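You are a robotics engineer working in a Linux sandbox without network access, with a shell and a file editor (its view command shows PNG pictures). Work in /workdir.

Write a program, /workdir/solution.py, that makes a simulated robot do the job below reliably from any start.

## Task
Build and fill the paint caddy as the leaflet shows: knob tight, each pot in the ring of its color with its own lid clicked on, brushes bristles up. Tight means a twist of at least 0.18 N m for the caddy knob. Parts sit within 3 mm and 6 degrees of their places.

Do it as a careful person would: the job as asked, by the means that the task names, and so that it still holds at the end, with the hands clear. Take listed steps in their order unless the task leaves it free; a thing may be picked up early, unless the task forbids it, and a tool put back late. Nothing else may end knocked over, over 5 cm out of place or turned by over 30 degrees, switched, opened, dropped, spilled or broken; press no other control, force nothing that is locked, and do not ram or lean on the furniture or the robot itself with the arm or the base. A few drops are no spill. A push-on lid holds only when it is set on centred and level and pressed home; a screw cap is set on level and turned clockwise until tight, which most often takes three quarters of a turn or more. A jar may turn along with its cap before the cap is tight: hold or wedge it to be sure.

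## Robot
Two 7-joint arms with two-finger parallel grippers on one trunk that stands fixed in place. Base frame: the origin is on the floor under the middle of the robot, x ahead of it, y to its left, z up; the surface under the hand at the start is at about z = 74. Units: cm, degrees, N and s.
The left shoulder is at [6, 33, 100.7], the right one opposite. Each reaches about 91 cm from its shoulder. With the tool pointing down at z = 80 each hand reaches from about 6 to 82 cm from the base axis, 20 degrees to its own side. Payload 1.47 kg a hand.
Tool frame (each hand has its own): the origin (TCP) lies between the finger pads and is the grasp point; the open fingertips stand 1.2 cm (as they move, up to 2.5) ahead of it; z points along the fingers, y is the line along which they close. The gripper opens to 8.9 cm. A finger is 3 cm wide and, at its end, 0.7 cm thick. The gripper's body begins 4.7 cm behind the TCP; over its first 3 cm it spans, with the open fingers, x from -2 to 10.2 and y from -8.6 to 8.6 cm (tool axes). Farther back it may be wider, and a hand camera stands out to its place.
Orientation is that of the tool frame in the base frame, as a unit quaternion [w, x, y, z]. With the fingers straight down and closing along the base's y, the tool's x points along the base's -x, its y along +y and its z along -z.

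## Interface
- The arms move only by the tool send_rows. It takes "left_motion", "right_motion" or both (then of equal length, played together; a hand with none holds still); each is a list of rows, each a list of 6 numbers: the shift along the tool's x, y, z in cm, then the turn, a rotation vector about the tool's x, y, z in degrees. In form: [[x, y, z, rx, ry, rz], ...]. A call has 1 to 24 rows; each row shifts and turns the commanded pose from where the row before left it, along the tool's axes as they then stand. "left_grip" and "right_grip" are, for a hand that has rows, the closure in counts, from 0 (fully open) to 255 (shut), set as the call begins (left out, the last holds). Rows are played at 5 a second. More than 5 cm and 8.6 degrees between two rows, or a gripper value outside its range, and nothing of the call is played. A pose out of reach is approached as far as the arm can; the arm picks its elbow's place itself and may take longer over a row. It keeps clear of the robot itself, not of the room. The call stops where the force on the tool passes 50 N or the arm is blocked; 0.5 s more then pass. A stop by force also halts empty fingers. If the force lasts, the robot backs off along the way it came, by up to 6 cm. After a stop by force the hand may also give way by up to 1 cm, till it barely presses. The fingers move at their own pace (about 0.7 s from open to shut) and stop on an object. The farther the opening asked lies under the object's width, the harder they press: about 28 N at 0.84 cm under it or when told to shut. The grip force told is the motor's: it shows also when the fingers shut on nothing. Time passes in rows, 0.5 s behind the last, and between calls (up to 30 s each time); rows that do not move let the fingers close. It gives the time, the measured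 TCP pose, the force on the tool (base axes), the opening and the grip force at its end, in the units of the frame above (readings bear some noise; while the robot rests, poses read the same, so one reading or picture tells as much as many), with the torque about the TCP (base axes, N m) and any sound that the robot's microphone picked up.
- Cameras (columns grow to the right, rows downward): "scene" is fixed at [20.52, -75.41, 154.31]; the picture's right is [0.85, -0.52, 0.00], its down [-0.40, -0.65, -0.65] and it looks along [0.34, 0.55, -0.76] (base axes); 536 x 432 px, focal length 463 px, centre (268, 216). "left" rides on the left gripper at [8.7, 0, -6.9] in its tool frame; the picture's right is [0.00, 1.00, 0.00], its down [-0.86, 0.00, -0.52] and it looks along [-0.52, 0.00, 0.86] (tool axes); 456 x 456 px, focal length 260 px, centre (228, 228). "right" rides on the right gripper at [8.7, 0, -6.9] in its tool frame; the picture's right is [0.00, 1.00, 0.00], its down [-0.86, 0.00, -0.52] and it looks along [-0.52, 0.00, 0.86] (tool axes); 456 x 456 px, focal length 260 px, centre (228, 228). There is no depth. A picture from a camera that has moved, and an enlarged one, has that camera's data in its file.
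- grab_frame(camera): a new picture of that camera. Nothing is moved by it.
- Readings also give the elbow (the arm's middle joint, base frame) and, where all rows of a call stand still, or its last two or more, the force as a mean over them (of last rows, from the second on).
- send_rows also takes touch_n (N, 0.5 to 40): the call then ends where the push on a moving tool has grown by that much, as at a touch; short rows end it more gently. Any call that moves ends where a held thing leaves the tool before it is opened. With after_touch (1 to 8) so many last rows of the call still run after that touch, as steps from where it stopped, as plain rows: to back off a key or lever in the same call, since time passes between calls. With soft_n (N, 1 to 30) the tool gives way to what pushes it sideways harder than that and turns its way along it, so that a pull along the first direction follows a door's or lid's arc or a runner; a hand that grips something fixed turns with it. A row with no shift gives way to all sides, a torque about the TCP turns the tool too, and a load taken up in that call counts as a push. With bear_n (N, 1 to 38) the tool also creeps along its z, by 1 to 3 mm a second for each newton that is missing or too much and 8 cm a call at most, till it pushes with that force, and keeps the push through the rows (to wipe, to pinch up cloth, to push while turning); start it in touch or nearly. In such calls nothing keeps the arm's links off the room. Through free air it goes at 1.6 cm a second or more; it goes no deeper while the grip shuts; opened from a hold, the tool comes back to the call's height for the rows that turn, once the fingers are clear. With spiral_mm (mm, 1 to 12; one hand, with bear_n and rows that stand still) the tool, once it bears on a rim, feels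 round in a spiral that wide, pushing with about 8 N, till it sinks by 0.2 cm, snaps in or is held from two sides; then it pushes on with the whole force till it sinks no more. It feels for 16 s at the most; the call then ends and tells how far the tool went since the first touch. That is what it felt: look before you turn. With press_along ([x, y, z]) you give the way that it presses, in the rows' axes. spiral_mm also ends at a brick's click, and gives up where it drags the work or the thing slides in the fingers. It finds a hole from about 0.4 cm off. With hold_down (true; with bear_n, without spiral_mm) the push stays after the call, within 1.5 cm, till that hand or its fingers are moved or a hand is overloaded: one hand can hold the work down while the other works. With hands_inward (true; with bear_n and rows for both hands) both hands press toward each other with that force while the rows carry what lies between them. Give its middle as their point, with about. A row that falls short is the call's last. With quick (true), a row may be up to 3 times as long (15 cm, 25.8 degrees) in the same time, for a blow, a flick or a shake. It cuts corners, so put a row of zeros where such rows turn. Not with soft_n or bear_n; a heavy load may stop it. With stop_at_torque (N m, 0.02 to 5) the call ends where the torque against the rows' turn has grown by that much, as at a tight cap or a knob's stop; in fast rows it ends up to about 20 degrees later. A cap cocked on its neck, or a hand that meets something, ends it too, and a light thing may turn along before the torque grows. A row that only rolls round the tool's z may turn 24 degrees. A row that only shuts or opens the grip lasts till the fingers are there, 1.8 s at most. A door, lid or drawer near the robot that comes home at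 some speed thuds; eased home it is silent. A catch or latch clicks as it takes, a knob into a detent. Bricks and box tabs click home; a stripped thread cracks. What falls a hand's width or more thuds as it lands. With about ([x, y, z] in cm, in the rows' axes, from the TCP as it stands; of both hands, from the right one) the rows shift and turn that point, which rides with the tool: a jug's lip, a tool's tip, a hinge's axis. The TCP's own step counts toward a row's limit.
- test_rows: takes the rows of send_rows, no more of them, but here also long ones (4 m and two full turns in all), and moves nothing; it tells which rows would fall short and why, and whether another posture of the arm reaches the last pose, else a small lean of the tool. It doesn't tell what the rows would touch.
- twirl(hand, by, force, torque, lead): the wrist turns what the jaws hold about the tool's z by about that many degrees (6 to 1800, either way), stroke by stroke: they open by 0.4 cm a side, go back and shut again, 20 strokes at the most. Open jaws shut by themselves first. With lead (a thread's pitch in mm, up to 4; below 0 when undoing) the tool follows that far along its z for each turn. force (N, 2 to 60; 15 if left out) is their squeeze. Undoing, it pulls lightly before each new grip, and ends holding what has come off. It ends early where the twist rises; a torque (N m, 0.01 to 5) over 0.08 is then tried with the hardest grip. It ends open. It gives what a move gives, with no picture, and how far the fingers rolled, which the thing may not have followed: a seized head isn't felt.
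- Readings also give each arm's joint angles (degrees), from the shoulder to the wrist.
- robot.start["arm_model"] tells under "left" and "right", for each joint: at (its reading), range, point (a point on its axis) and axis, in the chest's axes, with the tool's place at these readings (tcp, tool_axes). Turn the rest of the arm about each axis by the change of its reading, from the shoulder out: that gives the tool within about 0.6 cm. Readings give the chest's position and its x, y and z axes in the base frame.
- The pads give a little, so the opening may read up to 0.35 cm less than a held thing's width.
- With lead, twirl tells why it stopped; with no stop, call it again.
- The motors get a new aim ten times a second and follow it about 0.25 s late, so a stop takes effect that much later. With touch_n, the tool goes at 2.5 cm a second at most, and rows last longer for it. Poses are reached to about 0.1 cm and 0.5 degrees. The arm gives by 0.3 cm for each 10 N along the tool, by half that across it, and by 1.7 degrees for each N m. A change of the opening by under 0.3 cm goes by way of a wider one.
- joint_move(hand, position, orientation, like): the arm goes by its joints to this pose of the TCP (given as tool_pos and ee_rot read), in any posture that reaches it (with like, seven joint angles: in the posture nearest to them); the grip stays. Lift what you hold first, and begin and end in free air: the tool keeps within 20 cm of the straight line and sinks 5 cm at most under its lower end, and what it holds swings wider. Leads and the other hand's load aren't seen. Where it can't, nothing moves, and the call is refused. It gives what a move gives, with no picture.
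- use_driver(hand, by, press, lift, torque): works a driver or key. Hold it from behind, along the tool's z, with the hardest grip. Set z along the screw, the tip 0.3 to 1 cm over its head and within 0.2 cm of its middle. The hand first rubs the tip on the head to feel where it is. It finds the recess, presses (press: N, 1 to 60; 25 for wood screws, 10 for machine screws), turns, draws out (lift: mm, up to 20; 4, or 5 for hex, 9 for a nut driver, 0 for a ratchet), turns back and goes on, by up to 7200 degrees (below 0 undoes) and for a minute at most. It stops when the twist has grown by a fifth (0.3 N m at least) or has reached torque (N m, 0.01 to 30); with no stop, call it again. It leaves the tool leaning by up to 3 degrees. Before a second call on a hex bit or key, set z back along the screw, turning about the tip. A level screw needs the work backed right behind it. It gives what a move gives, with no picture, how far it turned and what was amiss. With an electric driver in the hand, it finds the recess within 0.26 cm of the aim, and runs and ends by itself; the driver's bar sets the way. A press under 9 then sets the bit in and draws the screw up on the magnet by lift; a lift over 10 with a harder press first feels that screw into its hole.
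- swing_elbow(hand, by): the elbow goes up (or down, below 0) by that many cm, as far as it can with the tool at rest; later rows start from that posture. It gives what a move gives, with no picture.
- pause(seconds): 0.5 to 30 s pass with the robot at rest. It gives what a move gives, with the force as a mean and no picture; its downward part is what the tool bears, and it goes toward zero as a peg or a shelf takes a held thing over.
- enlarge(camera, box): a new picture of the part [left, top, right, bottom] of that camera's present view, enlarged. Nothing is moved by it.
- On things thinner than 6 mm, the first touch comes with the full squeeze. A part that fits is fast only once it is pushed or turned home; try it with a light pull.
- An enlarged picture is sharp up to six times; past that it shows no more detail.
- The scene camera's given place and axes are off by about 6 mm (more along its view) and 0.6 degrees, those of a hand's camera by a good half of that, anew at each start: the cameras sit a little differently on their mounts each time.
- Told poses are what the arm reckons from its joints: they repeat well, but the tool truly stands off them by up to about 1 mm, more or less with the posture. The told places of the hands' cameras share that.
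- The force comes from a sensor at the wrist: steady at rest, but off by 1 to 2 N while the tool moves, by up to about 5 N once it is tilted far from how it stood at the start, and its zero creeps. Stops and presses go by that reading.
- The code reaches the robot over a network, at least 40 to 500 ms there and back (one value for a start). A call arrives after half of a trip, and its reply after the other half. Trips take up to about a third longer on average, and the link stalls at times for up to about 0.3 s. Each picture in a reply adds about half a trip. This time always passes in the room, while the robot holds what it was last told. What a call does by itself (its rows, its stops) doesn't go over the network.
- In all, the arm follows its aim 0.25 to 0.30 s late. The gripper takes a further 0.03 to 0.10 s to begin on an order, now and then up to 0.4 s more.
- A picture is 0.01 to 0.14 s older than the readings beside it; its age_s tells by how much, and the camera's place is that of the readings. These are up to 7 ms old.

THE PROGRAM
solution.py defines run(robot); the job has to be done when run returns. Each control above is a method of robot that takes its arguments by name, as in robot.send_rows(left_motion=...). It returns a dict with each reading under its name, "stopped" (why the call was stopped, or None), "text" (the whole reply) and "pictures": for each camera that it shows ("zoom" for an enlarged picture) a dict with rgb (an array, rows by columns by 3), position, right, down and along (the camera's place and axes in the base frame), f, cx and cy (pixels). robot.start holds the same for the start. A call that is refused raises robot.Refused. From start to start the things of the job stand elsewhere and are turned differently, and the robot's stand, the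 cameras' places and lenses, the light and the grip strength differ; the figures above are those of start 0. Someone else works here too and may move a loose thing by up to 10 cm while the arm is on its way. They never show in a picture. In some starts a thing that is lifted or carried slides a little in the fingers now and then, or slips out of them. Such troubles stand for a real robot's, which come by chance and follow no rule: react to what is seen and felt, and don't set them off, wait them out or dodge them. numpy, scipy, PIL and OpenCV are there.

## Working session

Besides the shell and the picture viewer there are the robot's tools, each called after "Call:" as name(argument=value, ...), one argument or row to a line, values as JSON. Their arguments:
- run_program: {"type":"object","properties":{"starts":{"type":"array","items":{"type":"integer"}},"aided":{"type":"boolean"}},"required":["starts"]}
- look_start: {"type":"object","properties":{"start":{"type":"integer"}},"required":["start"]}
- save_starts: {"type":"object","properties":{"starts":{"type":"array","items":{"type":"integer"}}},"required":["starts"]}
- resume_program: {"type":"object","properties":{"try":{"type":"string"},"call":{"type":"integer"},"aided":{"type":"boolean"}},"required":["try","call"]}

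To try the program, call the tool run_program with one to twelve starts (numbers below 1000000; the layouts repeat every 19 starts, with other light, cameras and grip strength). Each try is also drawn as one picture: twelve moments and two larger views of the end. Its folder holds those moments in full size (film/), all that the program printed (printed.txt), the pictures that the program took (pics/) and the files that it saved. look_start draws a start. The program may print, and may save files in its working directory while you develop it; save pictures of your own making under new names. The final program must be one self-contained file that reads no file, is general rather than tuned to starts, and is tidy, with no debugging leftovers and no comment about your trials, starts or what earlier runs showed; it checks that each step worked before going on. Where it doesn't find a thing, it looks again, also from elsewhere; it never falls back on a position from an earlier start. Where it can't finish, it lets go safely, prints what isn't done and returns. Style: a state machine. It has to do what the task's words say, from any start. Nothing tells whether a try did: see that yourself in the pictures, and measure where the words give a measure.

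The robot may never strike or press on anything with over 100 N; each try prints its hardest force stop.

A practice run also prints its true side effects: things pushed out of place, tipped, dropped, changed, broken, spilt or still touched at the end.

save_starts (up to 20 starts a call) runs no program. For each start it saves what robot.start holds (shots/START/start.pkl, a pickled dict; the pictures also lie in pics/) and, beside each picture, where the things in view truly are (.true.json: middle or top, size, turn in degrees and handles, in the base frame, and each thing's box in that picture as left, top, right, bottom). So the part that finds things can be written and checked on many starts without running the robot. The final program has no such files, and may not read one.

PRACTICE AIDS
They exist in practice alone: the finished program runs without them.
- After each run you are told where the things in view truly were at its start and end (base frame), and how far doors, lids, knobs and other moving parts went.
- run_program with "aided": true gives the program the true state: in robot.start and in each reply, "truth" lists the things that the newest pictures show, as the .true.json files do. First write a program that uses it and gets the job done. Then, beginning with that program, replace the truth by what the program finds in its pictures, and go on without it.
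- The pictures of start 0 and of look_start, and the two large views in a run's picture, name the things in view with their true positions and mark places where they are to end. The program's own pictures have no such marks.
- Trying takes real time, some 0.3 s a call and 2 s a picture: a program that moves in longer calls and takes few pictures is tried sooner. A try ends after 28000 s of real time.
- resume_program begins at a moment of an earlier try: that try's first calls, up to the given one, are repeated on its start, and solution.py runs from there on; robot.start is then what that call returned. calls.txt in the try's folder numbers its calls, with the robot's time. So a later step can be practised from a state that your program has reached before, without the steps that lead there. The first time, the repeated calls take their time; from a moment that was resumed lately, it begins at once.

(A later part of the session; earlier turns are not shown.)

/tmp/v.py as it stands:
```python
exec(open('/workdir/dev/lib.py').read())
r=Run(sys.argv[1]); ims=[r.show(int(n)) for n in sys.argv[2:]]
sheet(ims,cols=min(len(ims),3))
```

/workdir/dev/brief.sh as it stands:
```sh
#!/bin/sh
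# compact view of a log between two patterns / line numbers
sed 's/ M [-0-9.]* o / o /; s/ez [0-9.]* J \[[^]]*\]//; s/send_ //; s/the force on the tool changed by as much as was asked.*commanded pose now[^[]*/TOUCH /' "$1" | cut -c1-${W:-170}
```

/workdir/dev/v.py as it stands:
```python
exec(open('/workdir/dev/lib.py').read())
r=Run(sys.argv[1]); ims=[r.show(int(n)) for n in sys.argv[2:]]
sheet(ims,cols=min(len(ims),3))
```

```bash
cd /workdir; W=190 sh dev/brief.sh runs/024_start123/log.txt | sed -n 140,207p | grep -v "swing\|fit BASE" | cut -c1-180; echo; W=190 sh dev/brief.sh runs/024_start127/log.txt | sed -n 176,203p | cut -c1-170
```

```text
 203.2    #105 l 24 {'touch_n': 6} p [57.05, -6.91, 86.74] F [0.1, 0.4, -0.3] o 2.27   
 206.5    #106 l 13 {'touch_n': 6} p [57.04, -6.91, 84.34] F [-2.3, 1.5, 5.0] o 2.27   
 206.5 RELEASE black brush holder
 208.0    #107 l 1 {'left_grip': 160} p [57.04, -6.91, 84.33] F [-0.3, 0.0, 0.1] o 3.27   
 209.7    #108 l 5  p [57.0, -6.91, 92.11] F [0.0, 0.2, -0.1] o 3.27   
 209.7 CHECK black brush holder
 209.7       fit HOLDER pic#110 s0.79 v0.95 at [57.17 -6.96 81.02] shift [0.03 0.03 0.01] turn [0.07 0.19 0.05] tilt 0.2
 209.7 CHOOSE black brush holder
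 209.7   plan brown carrying grip left cost 1.8 lean 0 at [48.81 31.55 74.  ] tilt 0 yaw 0 -> (-30, 0) base cpu 0.3
 209.7 APPROACH brown carrying grip
 216.0    #111 l 24 {'left_grip': 132} p [48.64, 31.48, 85.25] F [-0.1, 0.1, 0.0] o 4.29   
 216.0       fit GRIP pic#112 s0.91 v1.00 at [48.86 31.57 73.98] shift [ 0.03 -0.   -0.02] turn [0. 0. 0.] tilt 0.0
 216.0 GRASP brown carrying grip
 217.9    #113 l 4  p [48.77, 31.61, 81.42] F [0.2, 0.0, 0.4] o 4.29   
 217.9       fit GRIP pic#114 s0.90 v1.00 at [48.86 31.59 73.98] shift [-0.    0.02 -0.02] turn [0. 0. 0.] tilt 0.0
 219.4    #115 l 3  p [48.76, 31.6, 81.43] F [0.0, -0.1, 0.3] o 4.29   
 221.7    #116 l 4 {'touch_n': 5} p [48.74, 31.65, 78.14] F [-0.1, 0.1, 0.2] o 4.29   
 223.0    #117 l 1 {'left_grip': 255} p [48.74, 31.64, 78.16] F [-0.2, 0.2, 0.0] o 2.65   
 223.0 LIFT brown carrying grip
 224.2    #118 l 3  p [48.72, 31.71, 80.68] F [-0.1, 0.1, -0.4] o 2.65   
 224.2       hold: pic#119 s 0.90 origin in tool [-0.04  0.01  4.26] change [-0.04  0.01 -0.02] turn [-0.13 -0.    0.  ] True
 224.2 CARRY brown carrying grip
 231.0    #121 l 24  p [57.12, -6.98, 95.67] F [0.0, 0.3, -0.5] o 2.65   
 232.3    #122 l 3  p [57.14, -7.01, 94.74] F [-0.1, 0.3, -0.2] o 2.65   
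 232.3 ALIGN brown carrying grip
 232.3       hold: pic#123 s 0.88/0.88 origin in tool [-0.04  0.01  4.26] change [-0. -0.  0.] turn [-0. -0.  0.] True
 234.1    #125 l 3  p [57.07, -6.97, 93.03] F [0.1, 0.3, -0.2] o 2.65   
 234.1       hold: pic#126 s 0.89/0.89 origin in tool [-0.04  0.01  4.26] change [-0. -0.  0.] turn [0. 0. 0.] True
 234.1 INSERT brown carrying grip
 235.9    #128 l 3  p [57.0, -7.04, 93.05] F [0.0, 0.4, -0.3] o 2.65   
 240.6    #129 l 24 {'touch_n': 6} p [57.0, -7.02, 90.36] F [0.4, 0.3, -0.5] o 2.59  stopped in row 20 (left hand): TOUCH 
 242.1    #130 l 4  p [57.01, -7.02, 94.65] F [-0.1, 0.1, -0.1] o 2.59   
 242.1 ALIGN brown carrying grip
 242.1       hold: pic#131 s 0.68/0.66/0.71/0.84/0.73 origin in tool [-0.06  0.01  4.23] change [-0.02  0.   -0.03] turn [-0.08 -1.99 -0.01] True
 244.3    #133 l 3  p [56.96, -6.86, 93.1] F [0.0, 0.4, -0.2] o 2.59   
 244.3       hold: pic#134 s 0.83/0.83/0.83/0.83/0.83 origin in tool [-0.06  0.01  4.23] change [-0.  0.  0.] turn [ 0. -0. -0.] True
 244.3 INSERT brown carrying grip
 246.3    #136 l 3  p [57.03, -6.92, 93.0] F [-0.1, 0.2, -0.1] o 2.59   
 251.0    #137 l 24 {'touch_n': 6} p [56.98, -6.86, 90.31] F [-0.2, 0.3, -0.6] o 2.59  stopped in row 20 (left hand): TOUCH 
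 252.4    #138 l 4  p [56.99, -6.89, 94.76] F [-0.1, 0.1, -0.1] o 2.59   
 252.4 ALIGN brown carrying grip
 252.4       hold: pic#139 s 0.84/0.84/0.84/0.84/0.84 origin in tool [-0.06  0.01  4.23] change [-0.  0.  0.] turn [-0. -0.  0.] True
 254.4    #141 l 3  p [56.98, -6.93, 93.0] F [-0.2, 0.2, -0.2] o 2.59   
 254.4       hold: pic#142 s 0.82/0.81/0.82/0.82/0.82 origin in tool [-0.06  0.01  4.23] change [-0.  0.  0.] turn [-0. -0.  0.] True
 254.4 INSERT brown carrying grip
 256.5    #144 l 3  p [57.04, -7.06, 93.01] F [-0.1, 0.1, -0.2] o 2.59   
 261.1    #145 l 24 {'touch_n': 6} p [57.07, -7.08, 90.59] F [0.2, 0.2, -0.2] o 2.57  stopped in row 20 (left hand): TOUCH 
 262.5    #146 l 4  p [57.09, -7.12, 94.62] F [-0.1, 0.1, -0.5] o 2.57   
 262.5 ALIGN brown carrying grip
 262.5       hold: pic#147 s 0.69/0.72/0.69/0.83/0.83 origin in tool [-0.12  0.01  4.22] change [-0.05  0.01 -0.01] turn [-0.05 -1.47 -0.  ] True
 264.5    #149 l 3  p [56.93, -6.82, 93.02] F [-0.4, 0.3, -0.3] o 2.57   
 264.5       hold: pic#150 s 0.83/0.84/0.83/0.84/0.84 origin in tool [-0.12  0.01  4.22] change [-0.  0.  0.] turn [-0. -0.  0.] True
 264.5 INSERT brown carrying grip
 266.5    #152 l 3  p [56.9, -6.68, 93.01] F [0.0, 0.1, -0.3] o 2.57   
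 271.3    #153 l 24 {'touch_n': 6} p [56.9, -6.73, 90.17] F [0.4, -1.2, -0.3] o 2.57  stopped in row 21 (left hand): TOUCH 
 272.8    #154 l 4  p [56.88, -6.69, 94.54] F [-0.1, 0.1, -0.2] o 2.57   
 272.8 TROUBLE the brown carrying grip does not go into its place | : [-0.3, 0.3, 0.2] | right_mean force: [-0.27, 0.25, 0.17] | right_moment: [-0.04, -0.06, 0.0] | right_opening: 
 272.8   scene pic 155

 245.6    #130 l 4  p [55.63, -9.63, 92.76] F [0.7, 0.2, 0.3] o 3.71   
 245.6 CHECK brown carrying grip
 245.6       fit BASE pic#131 s0.92 v0.76 at [55.29 -9.98 74.  ] shift [-0.02  0.    0.  ] turn [ 0.04  0.02 -0.02] tilt 0.0
 245.6       fit GRIP pic#132 s0.92 v0.87 at [ 55.28 -10.05  82.78] shift [-0.07 -0.03 -0.02] turn [ 0.05 -0.2   0.  ] tilt 0.2
 245.6 CHOOSE brown carrying grip
 245.6   plan gold knob left cost 4.3 lean 15 at [79.34 20.69 74.  ] tilt 0 yaw -8 -> (-105, 0) table cpu 0.3
 245.6 APPROACH gold knob
 251.7    #133 l 24 {'left_grip': 123} p [78.81, 20.63, 85.23] F [0.6, 0.4, 0.4] o 4.58   
 251.7       fit KNOB pic#134 s0.89 v1.00 at [79.31 20.6  74.01] shift [-0.16  0.02  0.01] turn [0. 0. 0.] tilt 0.0
 251.7 GRASP gold knob
 253.5    #135 l 4  p [78.94, 20.51, 80.15] F [0.6, 0.3, 0.7] o 4.58   
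 253.5       fit KNOB pic#136 s0.65 v1.00 at [79.3  20.6  73.97] shift [-0.01  0.01 -0.03] turn [0. 0. 0.] tilt 0.0
 254.9    #137 l 3  p [78.94, 20.49, 80.16] F [0.8, 0.4, 0.7] o 4.58   
 256.9    #138 l 3 {'touch_n': 5} p [78.83, 20.5, 77.69] F [0.7, 0.4, 0.8] o 4.58   
 258.1    #139 l 1 {'left_grip': 255} p [78.83, 20.5, 77.71] F [0.5, 0.3, 0.8] o 0.0   
 259.3    #140 l 1 {'left_grip': 124} p [78.83, 20.5, 77.71] F [0.6, 0.2, 0.6] o 4.58   
 259.3 TROUBLE the fingers did not close on the gold knob | force: [0.2, 0.0, -0.5] | right_mean force: [0.06, 0.04, -0.4] | right_moment: [0.0, 0.04, 0.0] | right_openin
 259.3   scene pic 141
 259.3 RECOVER gold knob
 260.6    #142 l 3  p [78.83, 20.5, 77.71] F [0.5, 0.3, 0.8] o 4.58   
 263.0    #143 l 9  p [78.92, 20.59, 97.56] F [1.1, 0.7, 0.7] o 4.58   
 263.0 CHOOSE gold knob
 263.0 SEARCH gold knob
 268.5    #144 l 24 {'left_grip': 0} p [73.29, 21.53, 97.25] F [0.8, 0.6, 0.7] o 8.89   
 269.3    #145 l 1 {'left_grip': 0} p [73.29, 21.53, 97.24] F [0.9, 0.7, 0.7] o 8.89   
 269.3   found gold knob ('middle', array([84.56, 17.65, 75.2 ]), 'axis', array([0., 0., 1.]), 'fallen', False, 'carrier', False) cpu 0.2
 269.3 CHOOSE gold knob
 269.3   plan gold knob left cost 5.2 lean 30 at [84.56 17.65 74.  ] tilt 0 yaw -8 -> (-112, 0) table cpu 0.3
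```

```bash
cd /workdir; python3 dev/stat.py $(ls runs | grep "^02[2-4]") 2>&1 | grep -E "^==|JAM" | awk '/^==/{r=$2;next}{a[r]=a[r]" | "$3" "$4" "$5} END{for(k in a)print k,a[k]}' | sort; grep -h "INSERT" runs/02[2-4]*/log.txt | awk '{print $NF}' | sort | uniq -c; python3 dev/v.py 024_start123 126 131 134 147 150 139
```

```text
022_start104  | black brush holder
022_start109  | grey spacer  | grey spacer 
023_start111  | brown carrying grip
023_start112  | blue pot 
023_start116  | black brush holder | brown carrying grip
023_start117  | black brush holder
023_start118  | brown carrying grip
024_start119  | brown carrying grip | blue pot  | blue pot  | blue pot 
024_start122  | yellow pot 
024_start123  | brown carrying grip | brown carrying grip | brown carrying grip
024_start125  | black brush holder
024_start126  | blue pot 
024_start130  | red pot 
    104 brush
     36 grip
     31 holder
     35 knob
    162 lid
    177 pot
     30 spacer
```

View /tmp/a.png

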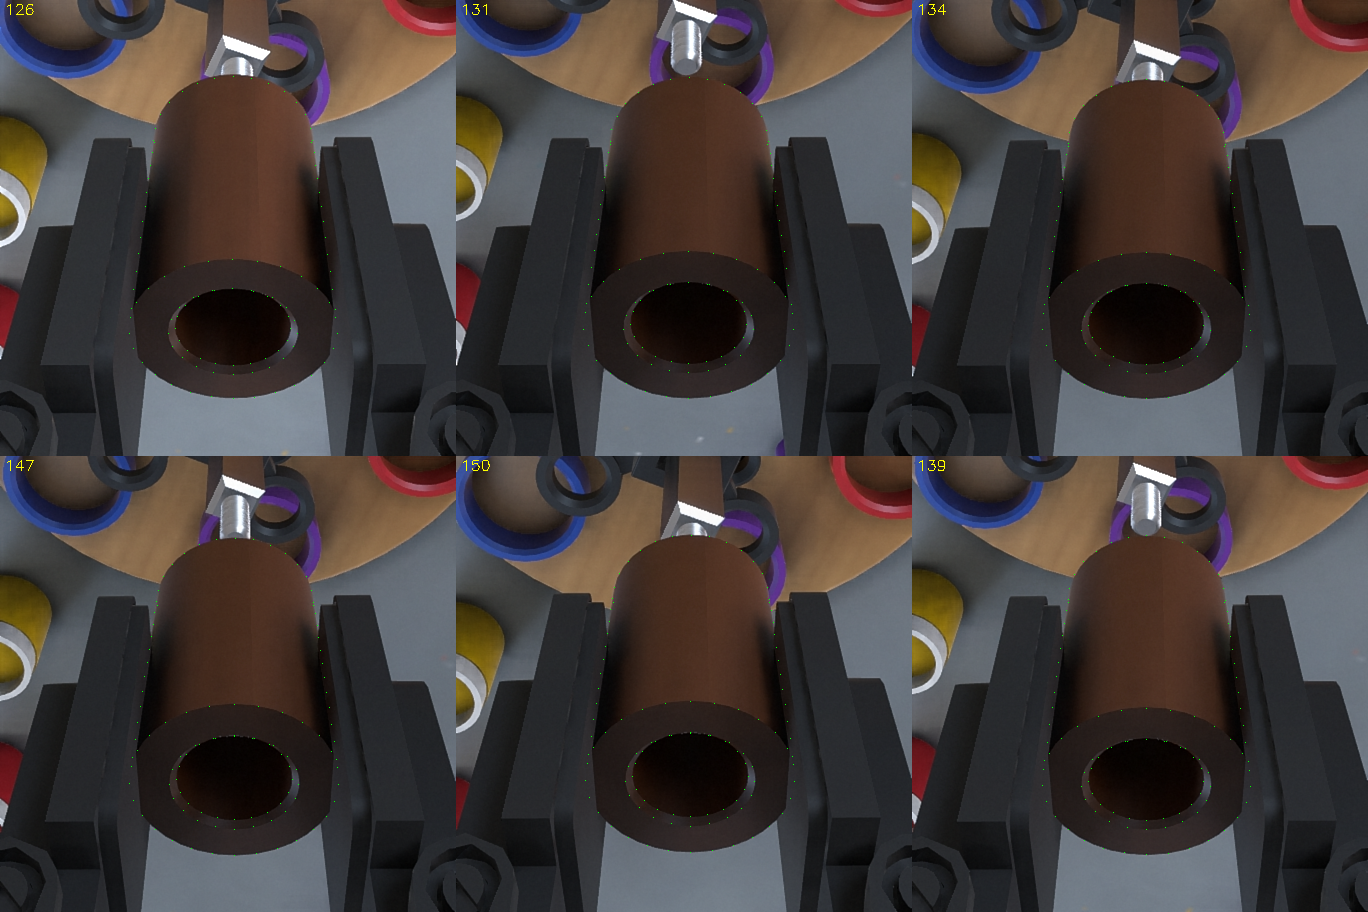

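```bash
cd /workdir && sh dev/build.sh dev/z_debug.py && wc -l solution.py && grep -n "white_balance" solution.py | head && python3 -c "import ast;ast.parse(open('solution.py').read())" && cat dev/build.sh && cat dev/z_debug.py | head -80
```

```text
2434 solution.py
2434 solution.py
462:def white_balance(view):
1948:            self.hand.gains = self.hand.gains * white_balance(self.hand.look())
#!/bin/sh
cd /workdir && cat src/[a-y]_*.py "$@" > solution.py && python3 -c "import ast;ast.parse(open('solution.py').read())" && wc -l solution.py


# ---- development tail
import pickle as _pk, time as _time, traceback as _tb
np.set_printoptions(precision=2, suppress=True, linewidth=220)
_D = {'t': 0.0, 'f': None, 'pic': 0, 'truth': {}, 'job': None}
def _log(*a):
    if _D['f'] is None: _D['f'] = open('log.txt', 'w')
    print(f"{_D['t']:6.1f}", *a, file=_D['f'], flush=True)
def _things(r):
    t = r.get('truth') or []
    return t['things'] if isinstance(t, dict) else t
class _Robot:
    def __init__(s, r): s.r = r; s.start = r.start; s.Refused = r.Refused; s.n = 0
    def __getattr__(s, name):
        f = getattr(s.r, name)
        def call(**kw):
            s.n += 1
            if _D['t'] > globals().get('CAP', 3200): raise RuntimeError('time cap')
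            try: r = f(**kw)
            except s.r.Refused as e:
                _log(f'   #{s.n}', name, 'REFUSED', e); raise
            _D['t'] = r.get('time_s', _D['t'])
            if name in ('grab_frame', 'enlarge'):
                _D['pic'] = s.n; _D['truth'][s.n] = _things(r); return r
            h = kw.get('hand') or ('left' if 'left_motion' in kw else 'right')
            if h + '_tool_pos' in r:
                extra = [l[:70] for l in r['text'].split('\n') if l.startswith(('heard', 'fingers', 'strokes'))]
                opts = {k: v for k, v in kw.items() if not k.endswith('motion') and k not in ('hand', 'position', 'orientation', 'like')}
                _log(f'   #{s.n}', name[:5], h[0], len(kw.get(h + '_motion', [])), opts or '', 'p', r[h + '_tool_pos'], 'F', r[h + '_wrist_force'], 'M', r[h + '_moment'][2], 'o', r[h + '_opening'], 'ez', r[h + '_elbow'][2], 'J', [round(j) for j in r[h + '_joint angles']], (r['stopped'] or '')[:110], extra or '')
            return r
        return call
def _truth_of(part):
    for x in _D['truth'].get(_D['pic'], []):
        if part and part.kind.name.split()[-1] in x['name'] and (part.kind not in (POTS, LIDS) or part.colour in x['name']) and 'rack' not in x['name']:
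            _log('  truth', {k: v for k, v in x.items() if k not in ('box', 'handles')})
def _wrap_state(name):
    f = getattr(Job, name)
    def g(self):
        _log(name.upper(), self.part or ''); c = _time.process_time()
        out = f(self)
        if name == 'choose' and out in (State.APPROACH, State.RAKE):
            p = self.plan
            _log('  plan', p.part, p.hand.name, 'cost', round(p.cost, 1), 'lean', round(bearing((-p.grasp[2, 2], p.grasp[0, 2]))), 'at', p.start[:3, 3], 'tilt', round(tilt_of(p.start)), 'yaw', round(yaw_of(p.start)), '->', p.place is not None and (round(yaw_of(p.target)), round(tilt_of(p.target))), 'base' if p.final else 'table', 'cpu', round(_time.process_time() - c, 1))
        if name == 'calibrate':
            _log('  gains', [h.gains for h in self.hands]); _log('  mounts', [h.mount_error for h in self.hands], 'parts', [(str(p), None if p.place is None else p.pose[:2, 3].round(1).tolist()) for p in self.bench.parts])
        if name == 'search':
            p = self.part
            _log('  found', p, None if p.place is None else ('middle', apply(p.pose, Z * p.shape.height / 2), 'axis', p.pose[:3, 2], 'fallen', p.fallen, 'carrier', p.carrier is not None), 'cpu', round(_time.process_time() - c, 1)); _truth_of(p)
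        _D.setdefault('states', []).append((self.robot.n, out.name, _snapshot(self)))
        return out
    setattr(Job, name, g)
_F = ('fast', 'fallen', 'last_seen', 'setbacks', 'on_head', 'attempts')
def _snapshot(j):
    b = j.bench; T = [b.base, b.rack, b.leaflet] + b.parts; ix = lambda t: None if t is None else T.index(t)
    p = j.plan
    return dict(things=[(t.place, ix(t.carrier)) for t in T], extra=[{k: getattr(t, k) for k in _F} for t in b.parts], mounts=[h.mount_error for h in j.hands], skews=[h.skew for h in j.hands], hand=j.hands.index(j.hand), part=ix(j.part), holding=j.holding,
                plan=None if p is None else dict(vars(p), part=ix(p.part), hand=j.hands.index(p.hand), carrier=ix(p.carrier)))
def _restore(j, s):
    b = j.bench; T = [b.base, b.rack, b.leaflet] + b.parts; th = lambda i: None if i is None else T[i]
    for t, (pl, c) in zip(T, s['things']): t.place, t.carrier = pl, th(c)
    for t, e in zip(b.parts, s['extra']): vars(t).update(e)
    for h, m, k in zip(j.hands, s['mounts'], s['skews']): h.mount_error, h.skew, h.calibrated = m, k, True
    j.hand = j.hands[s['hand']]; j.part, j.holding = th(s['part']), s['holding']
    if s['plan']: j.plan = Plan(**dict(s['plan'], part=th(s['plan']['part']), hand=j.hands[s['plan']['hand']], carrier=th(s['plan']['carrier'])))
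for _s in State:
    if _s is not State.FINISH: _wrap_state(_s.name.lower())
_names = {id(v): k for k, v in list(globals().items()) if isinstance(v, Shape)}
_locate = locate
def locate(view, shape, frame, spans, play, pivot=None, others=(), keep=3):
    m = _locate(view, shape, frame, spans, play, pivot, others, keep)
    if hasattr(view, 'n') and not _D.get('quiet') and shape is not RACK and _D['job'].bench.leaflet.place is not None:
        d = turn_of(m.pose @ inverse(frame))
        _log(f'      fit {_names.get(id(shape))} pic#{view.n} s{m.support:.2f} v{m.seen:.2f} at', m.pose[:3, 3], 'shift', m.pose[:3, 3] - frame[:3, 3], 'turn', d, 'tilt', round(tilt_of(m.pose), 1))
        _D.setdefault('fits', []).append(dict(n=view.n, shape=_names.get(id(shape)), frame=frame, pose=m.pose, spans=spans, play=play, pivot=pivot, others=[(_names.get(id(s)), f) for s, f in others]))
    return m
_seat = Job.seat_match
def _seat2(self, view, part):
    _D['quiet'] = True; m = _seat(self, view, part); _D['quiet'] = False; views = [view]
    _log(f'      fit {_names.get(id(part.shape))} pic#{views[0].n} s{m.support:.2f} v{m.seen:.2f} at', (part.pose @ m.pose)[:3, 3], 'shift', m.pose[:3, 3], 'turn', turn_of(m.pose), 'tilt', round(tilt_of(m.pose), 1))
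```

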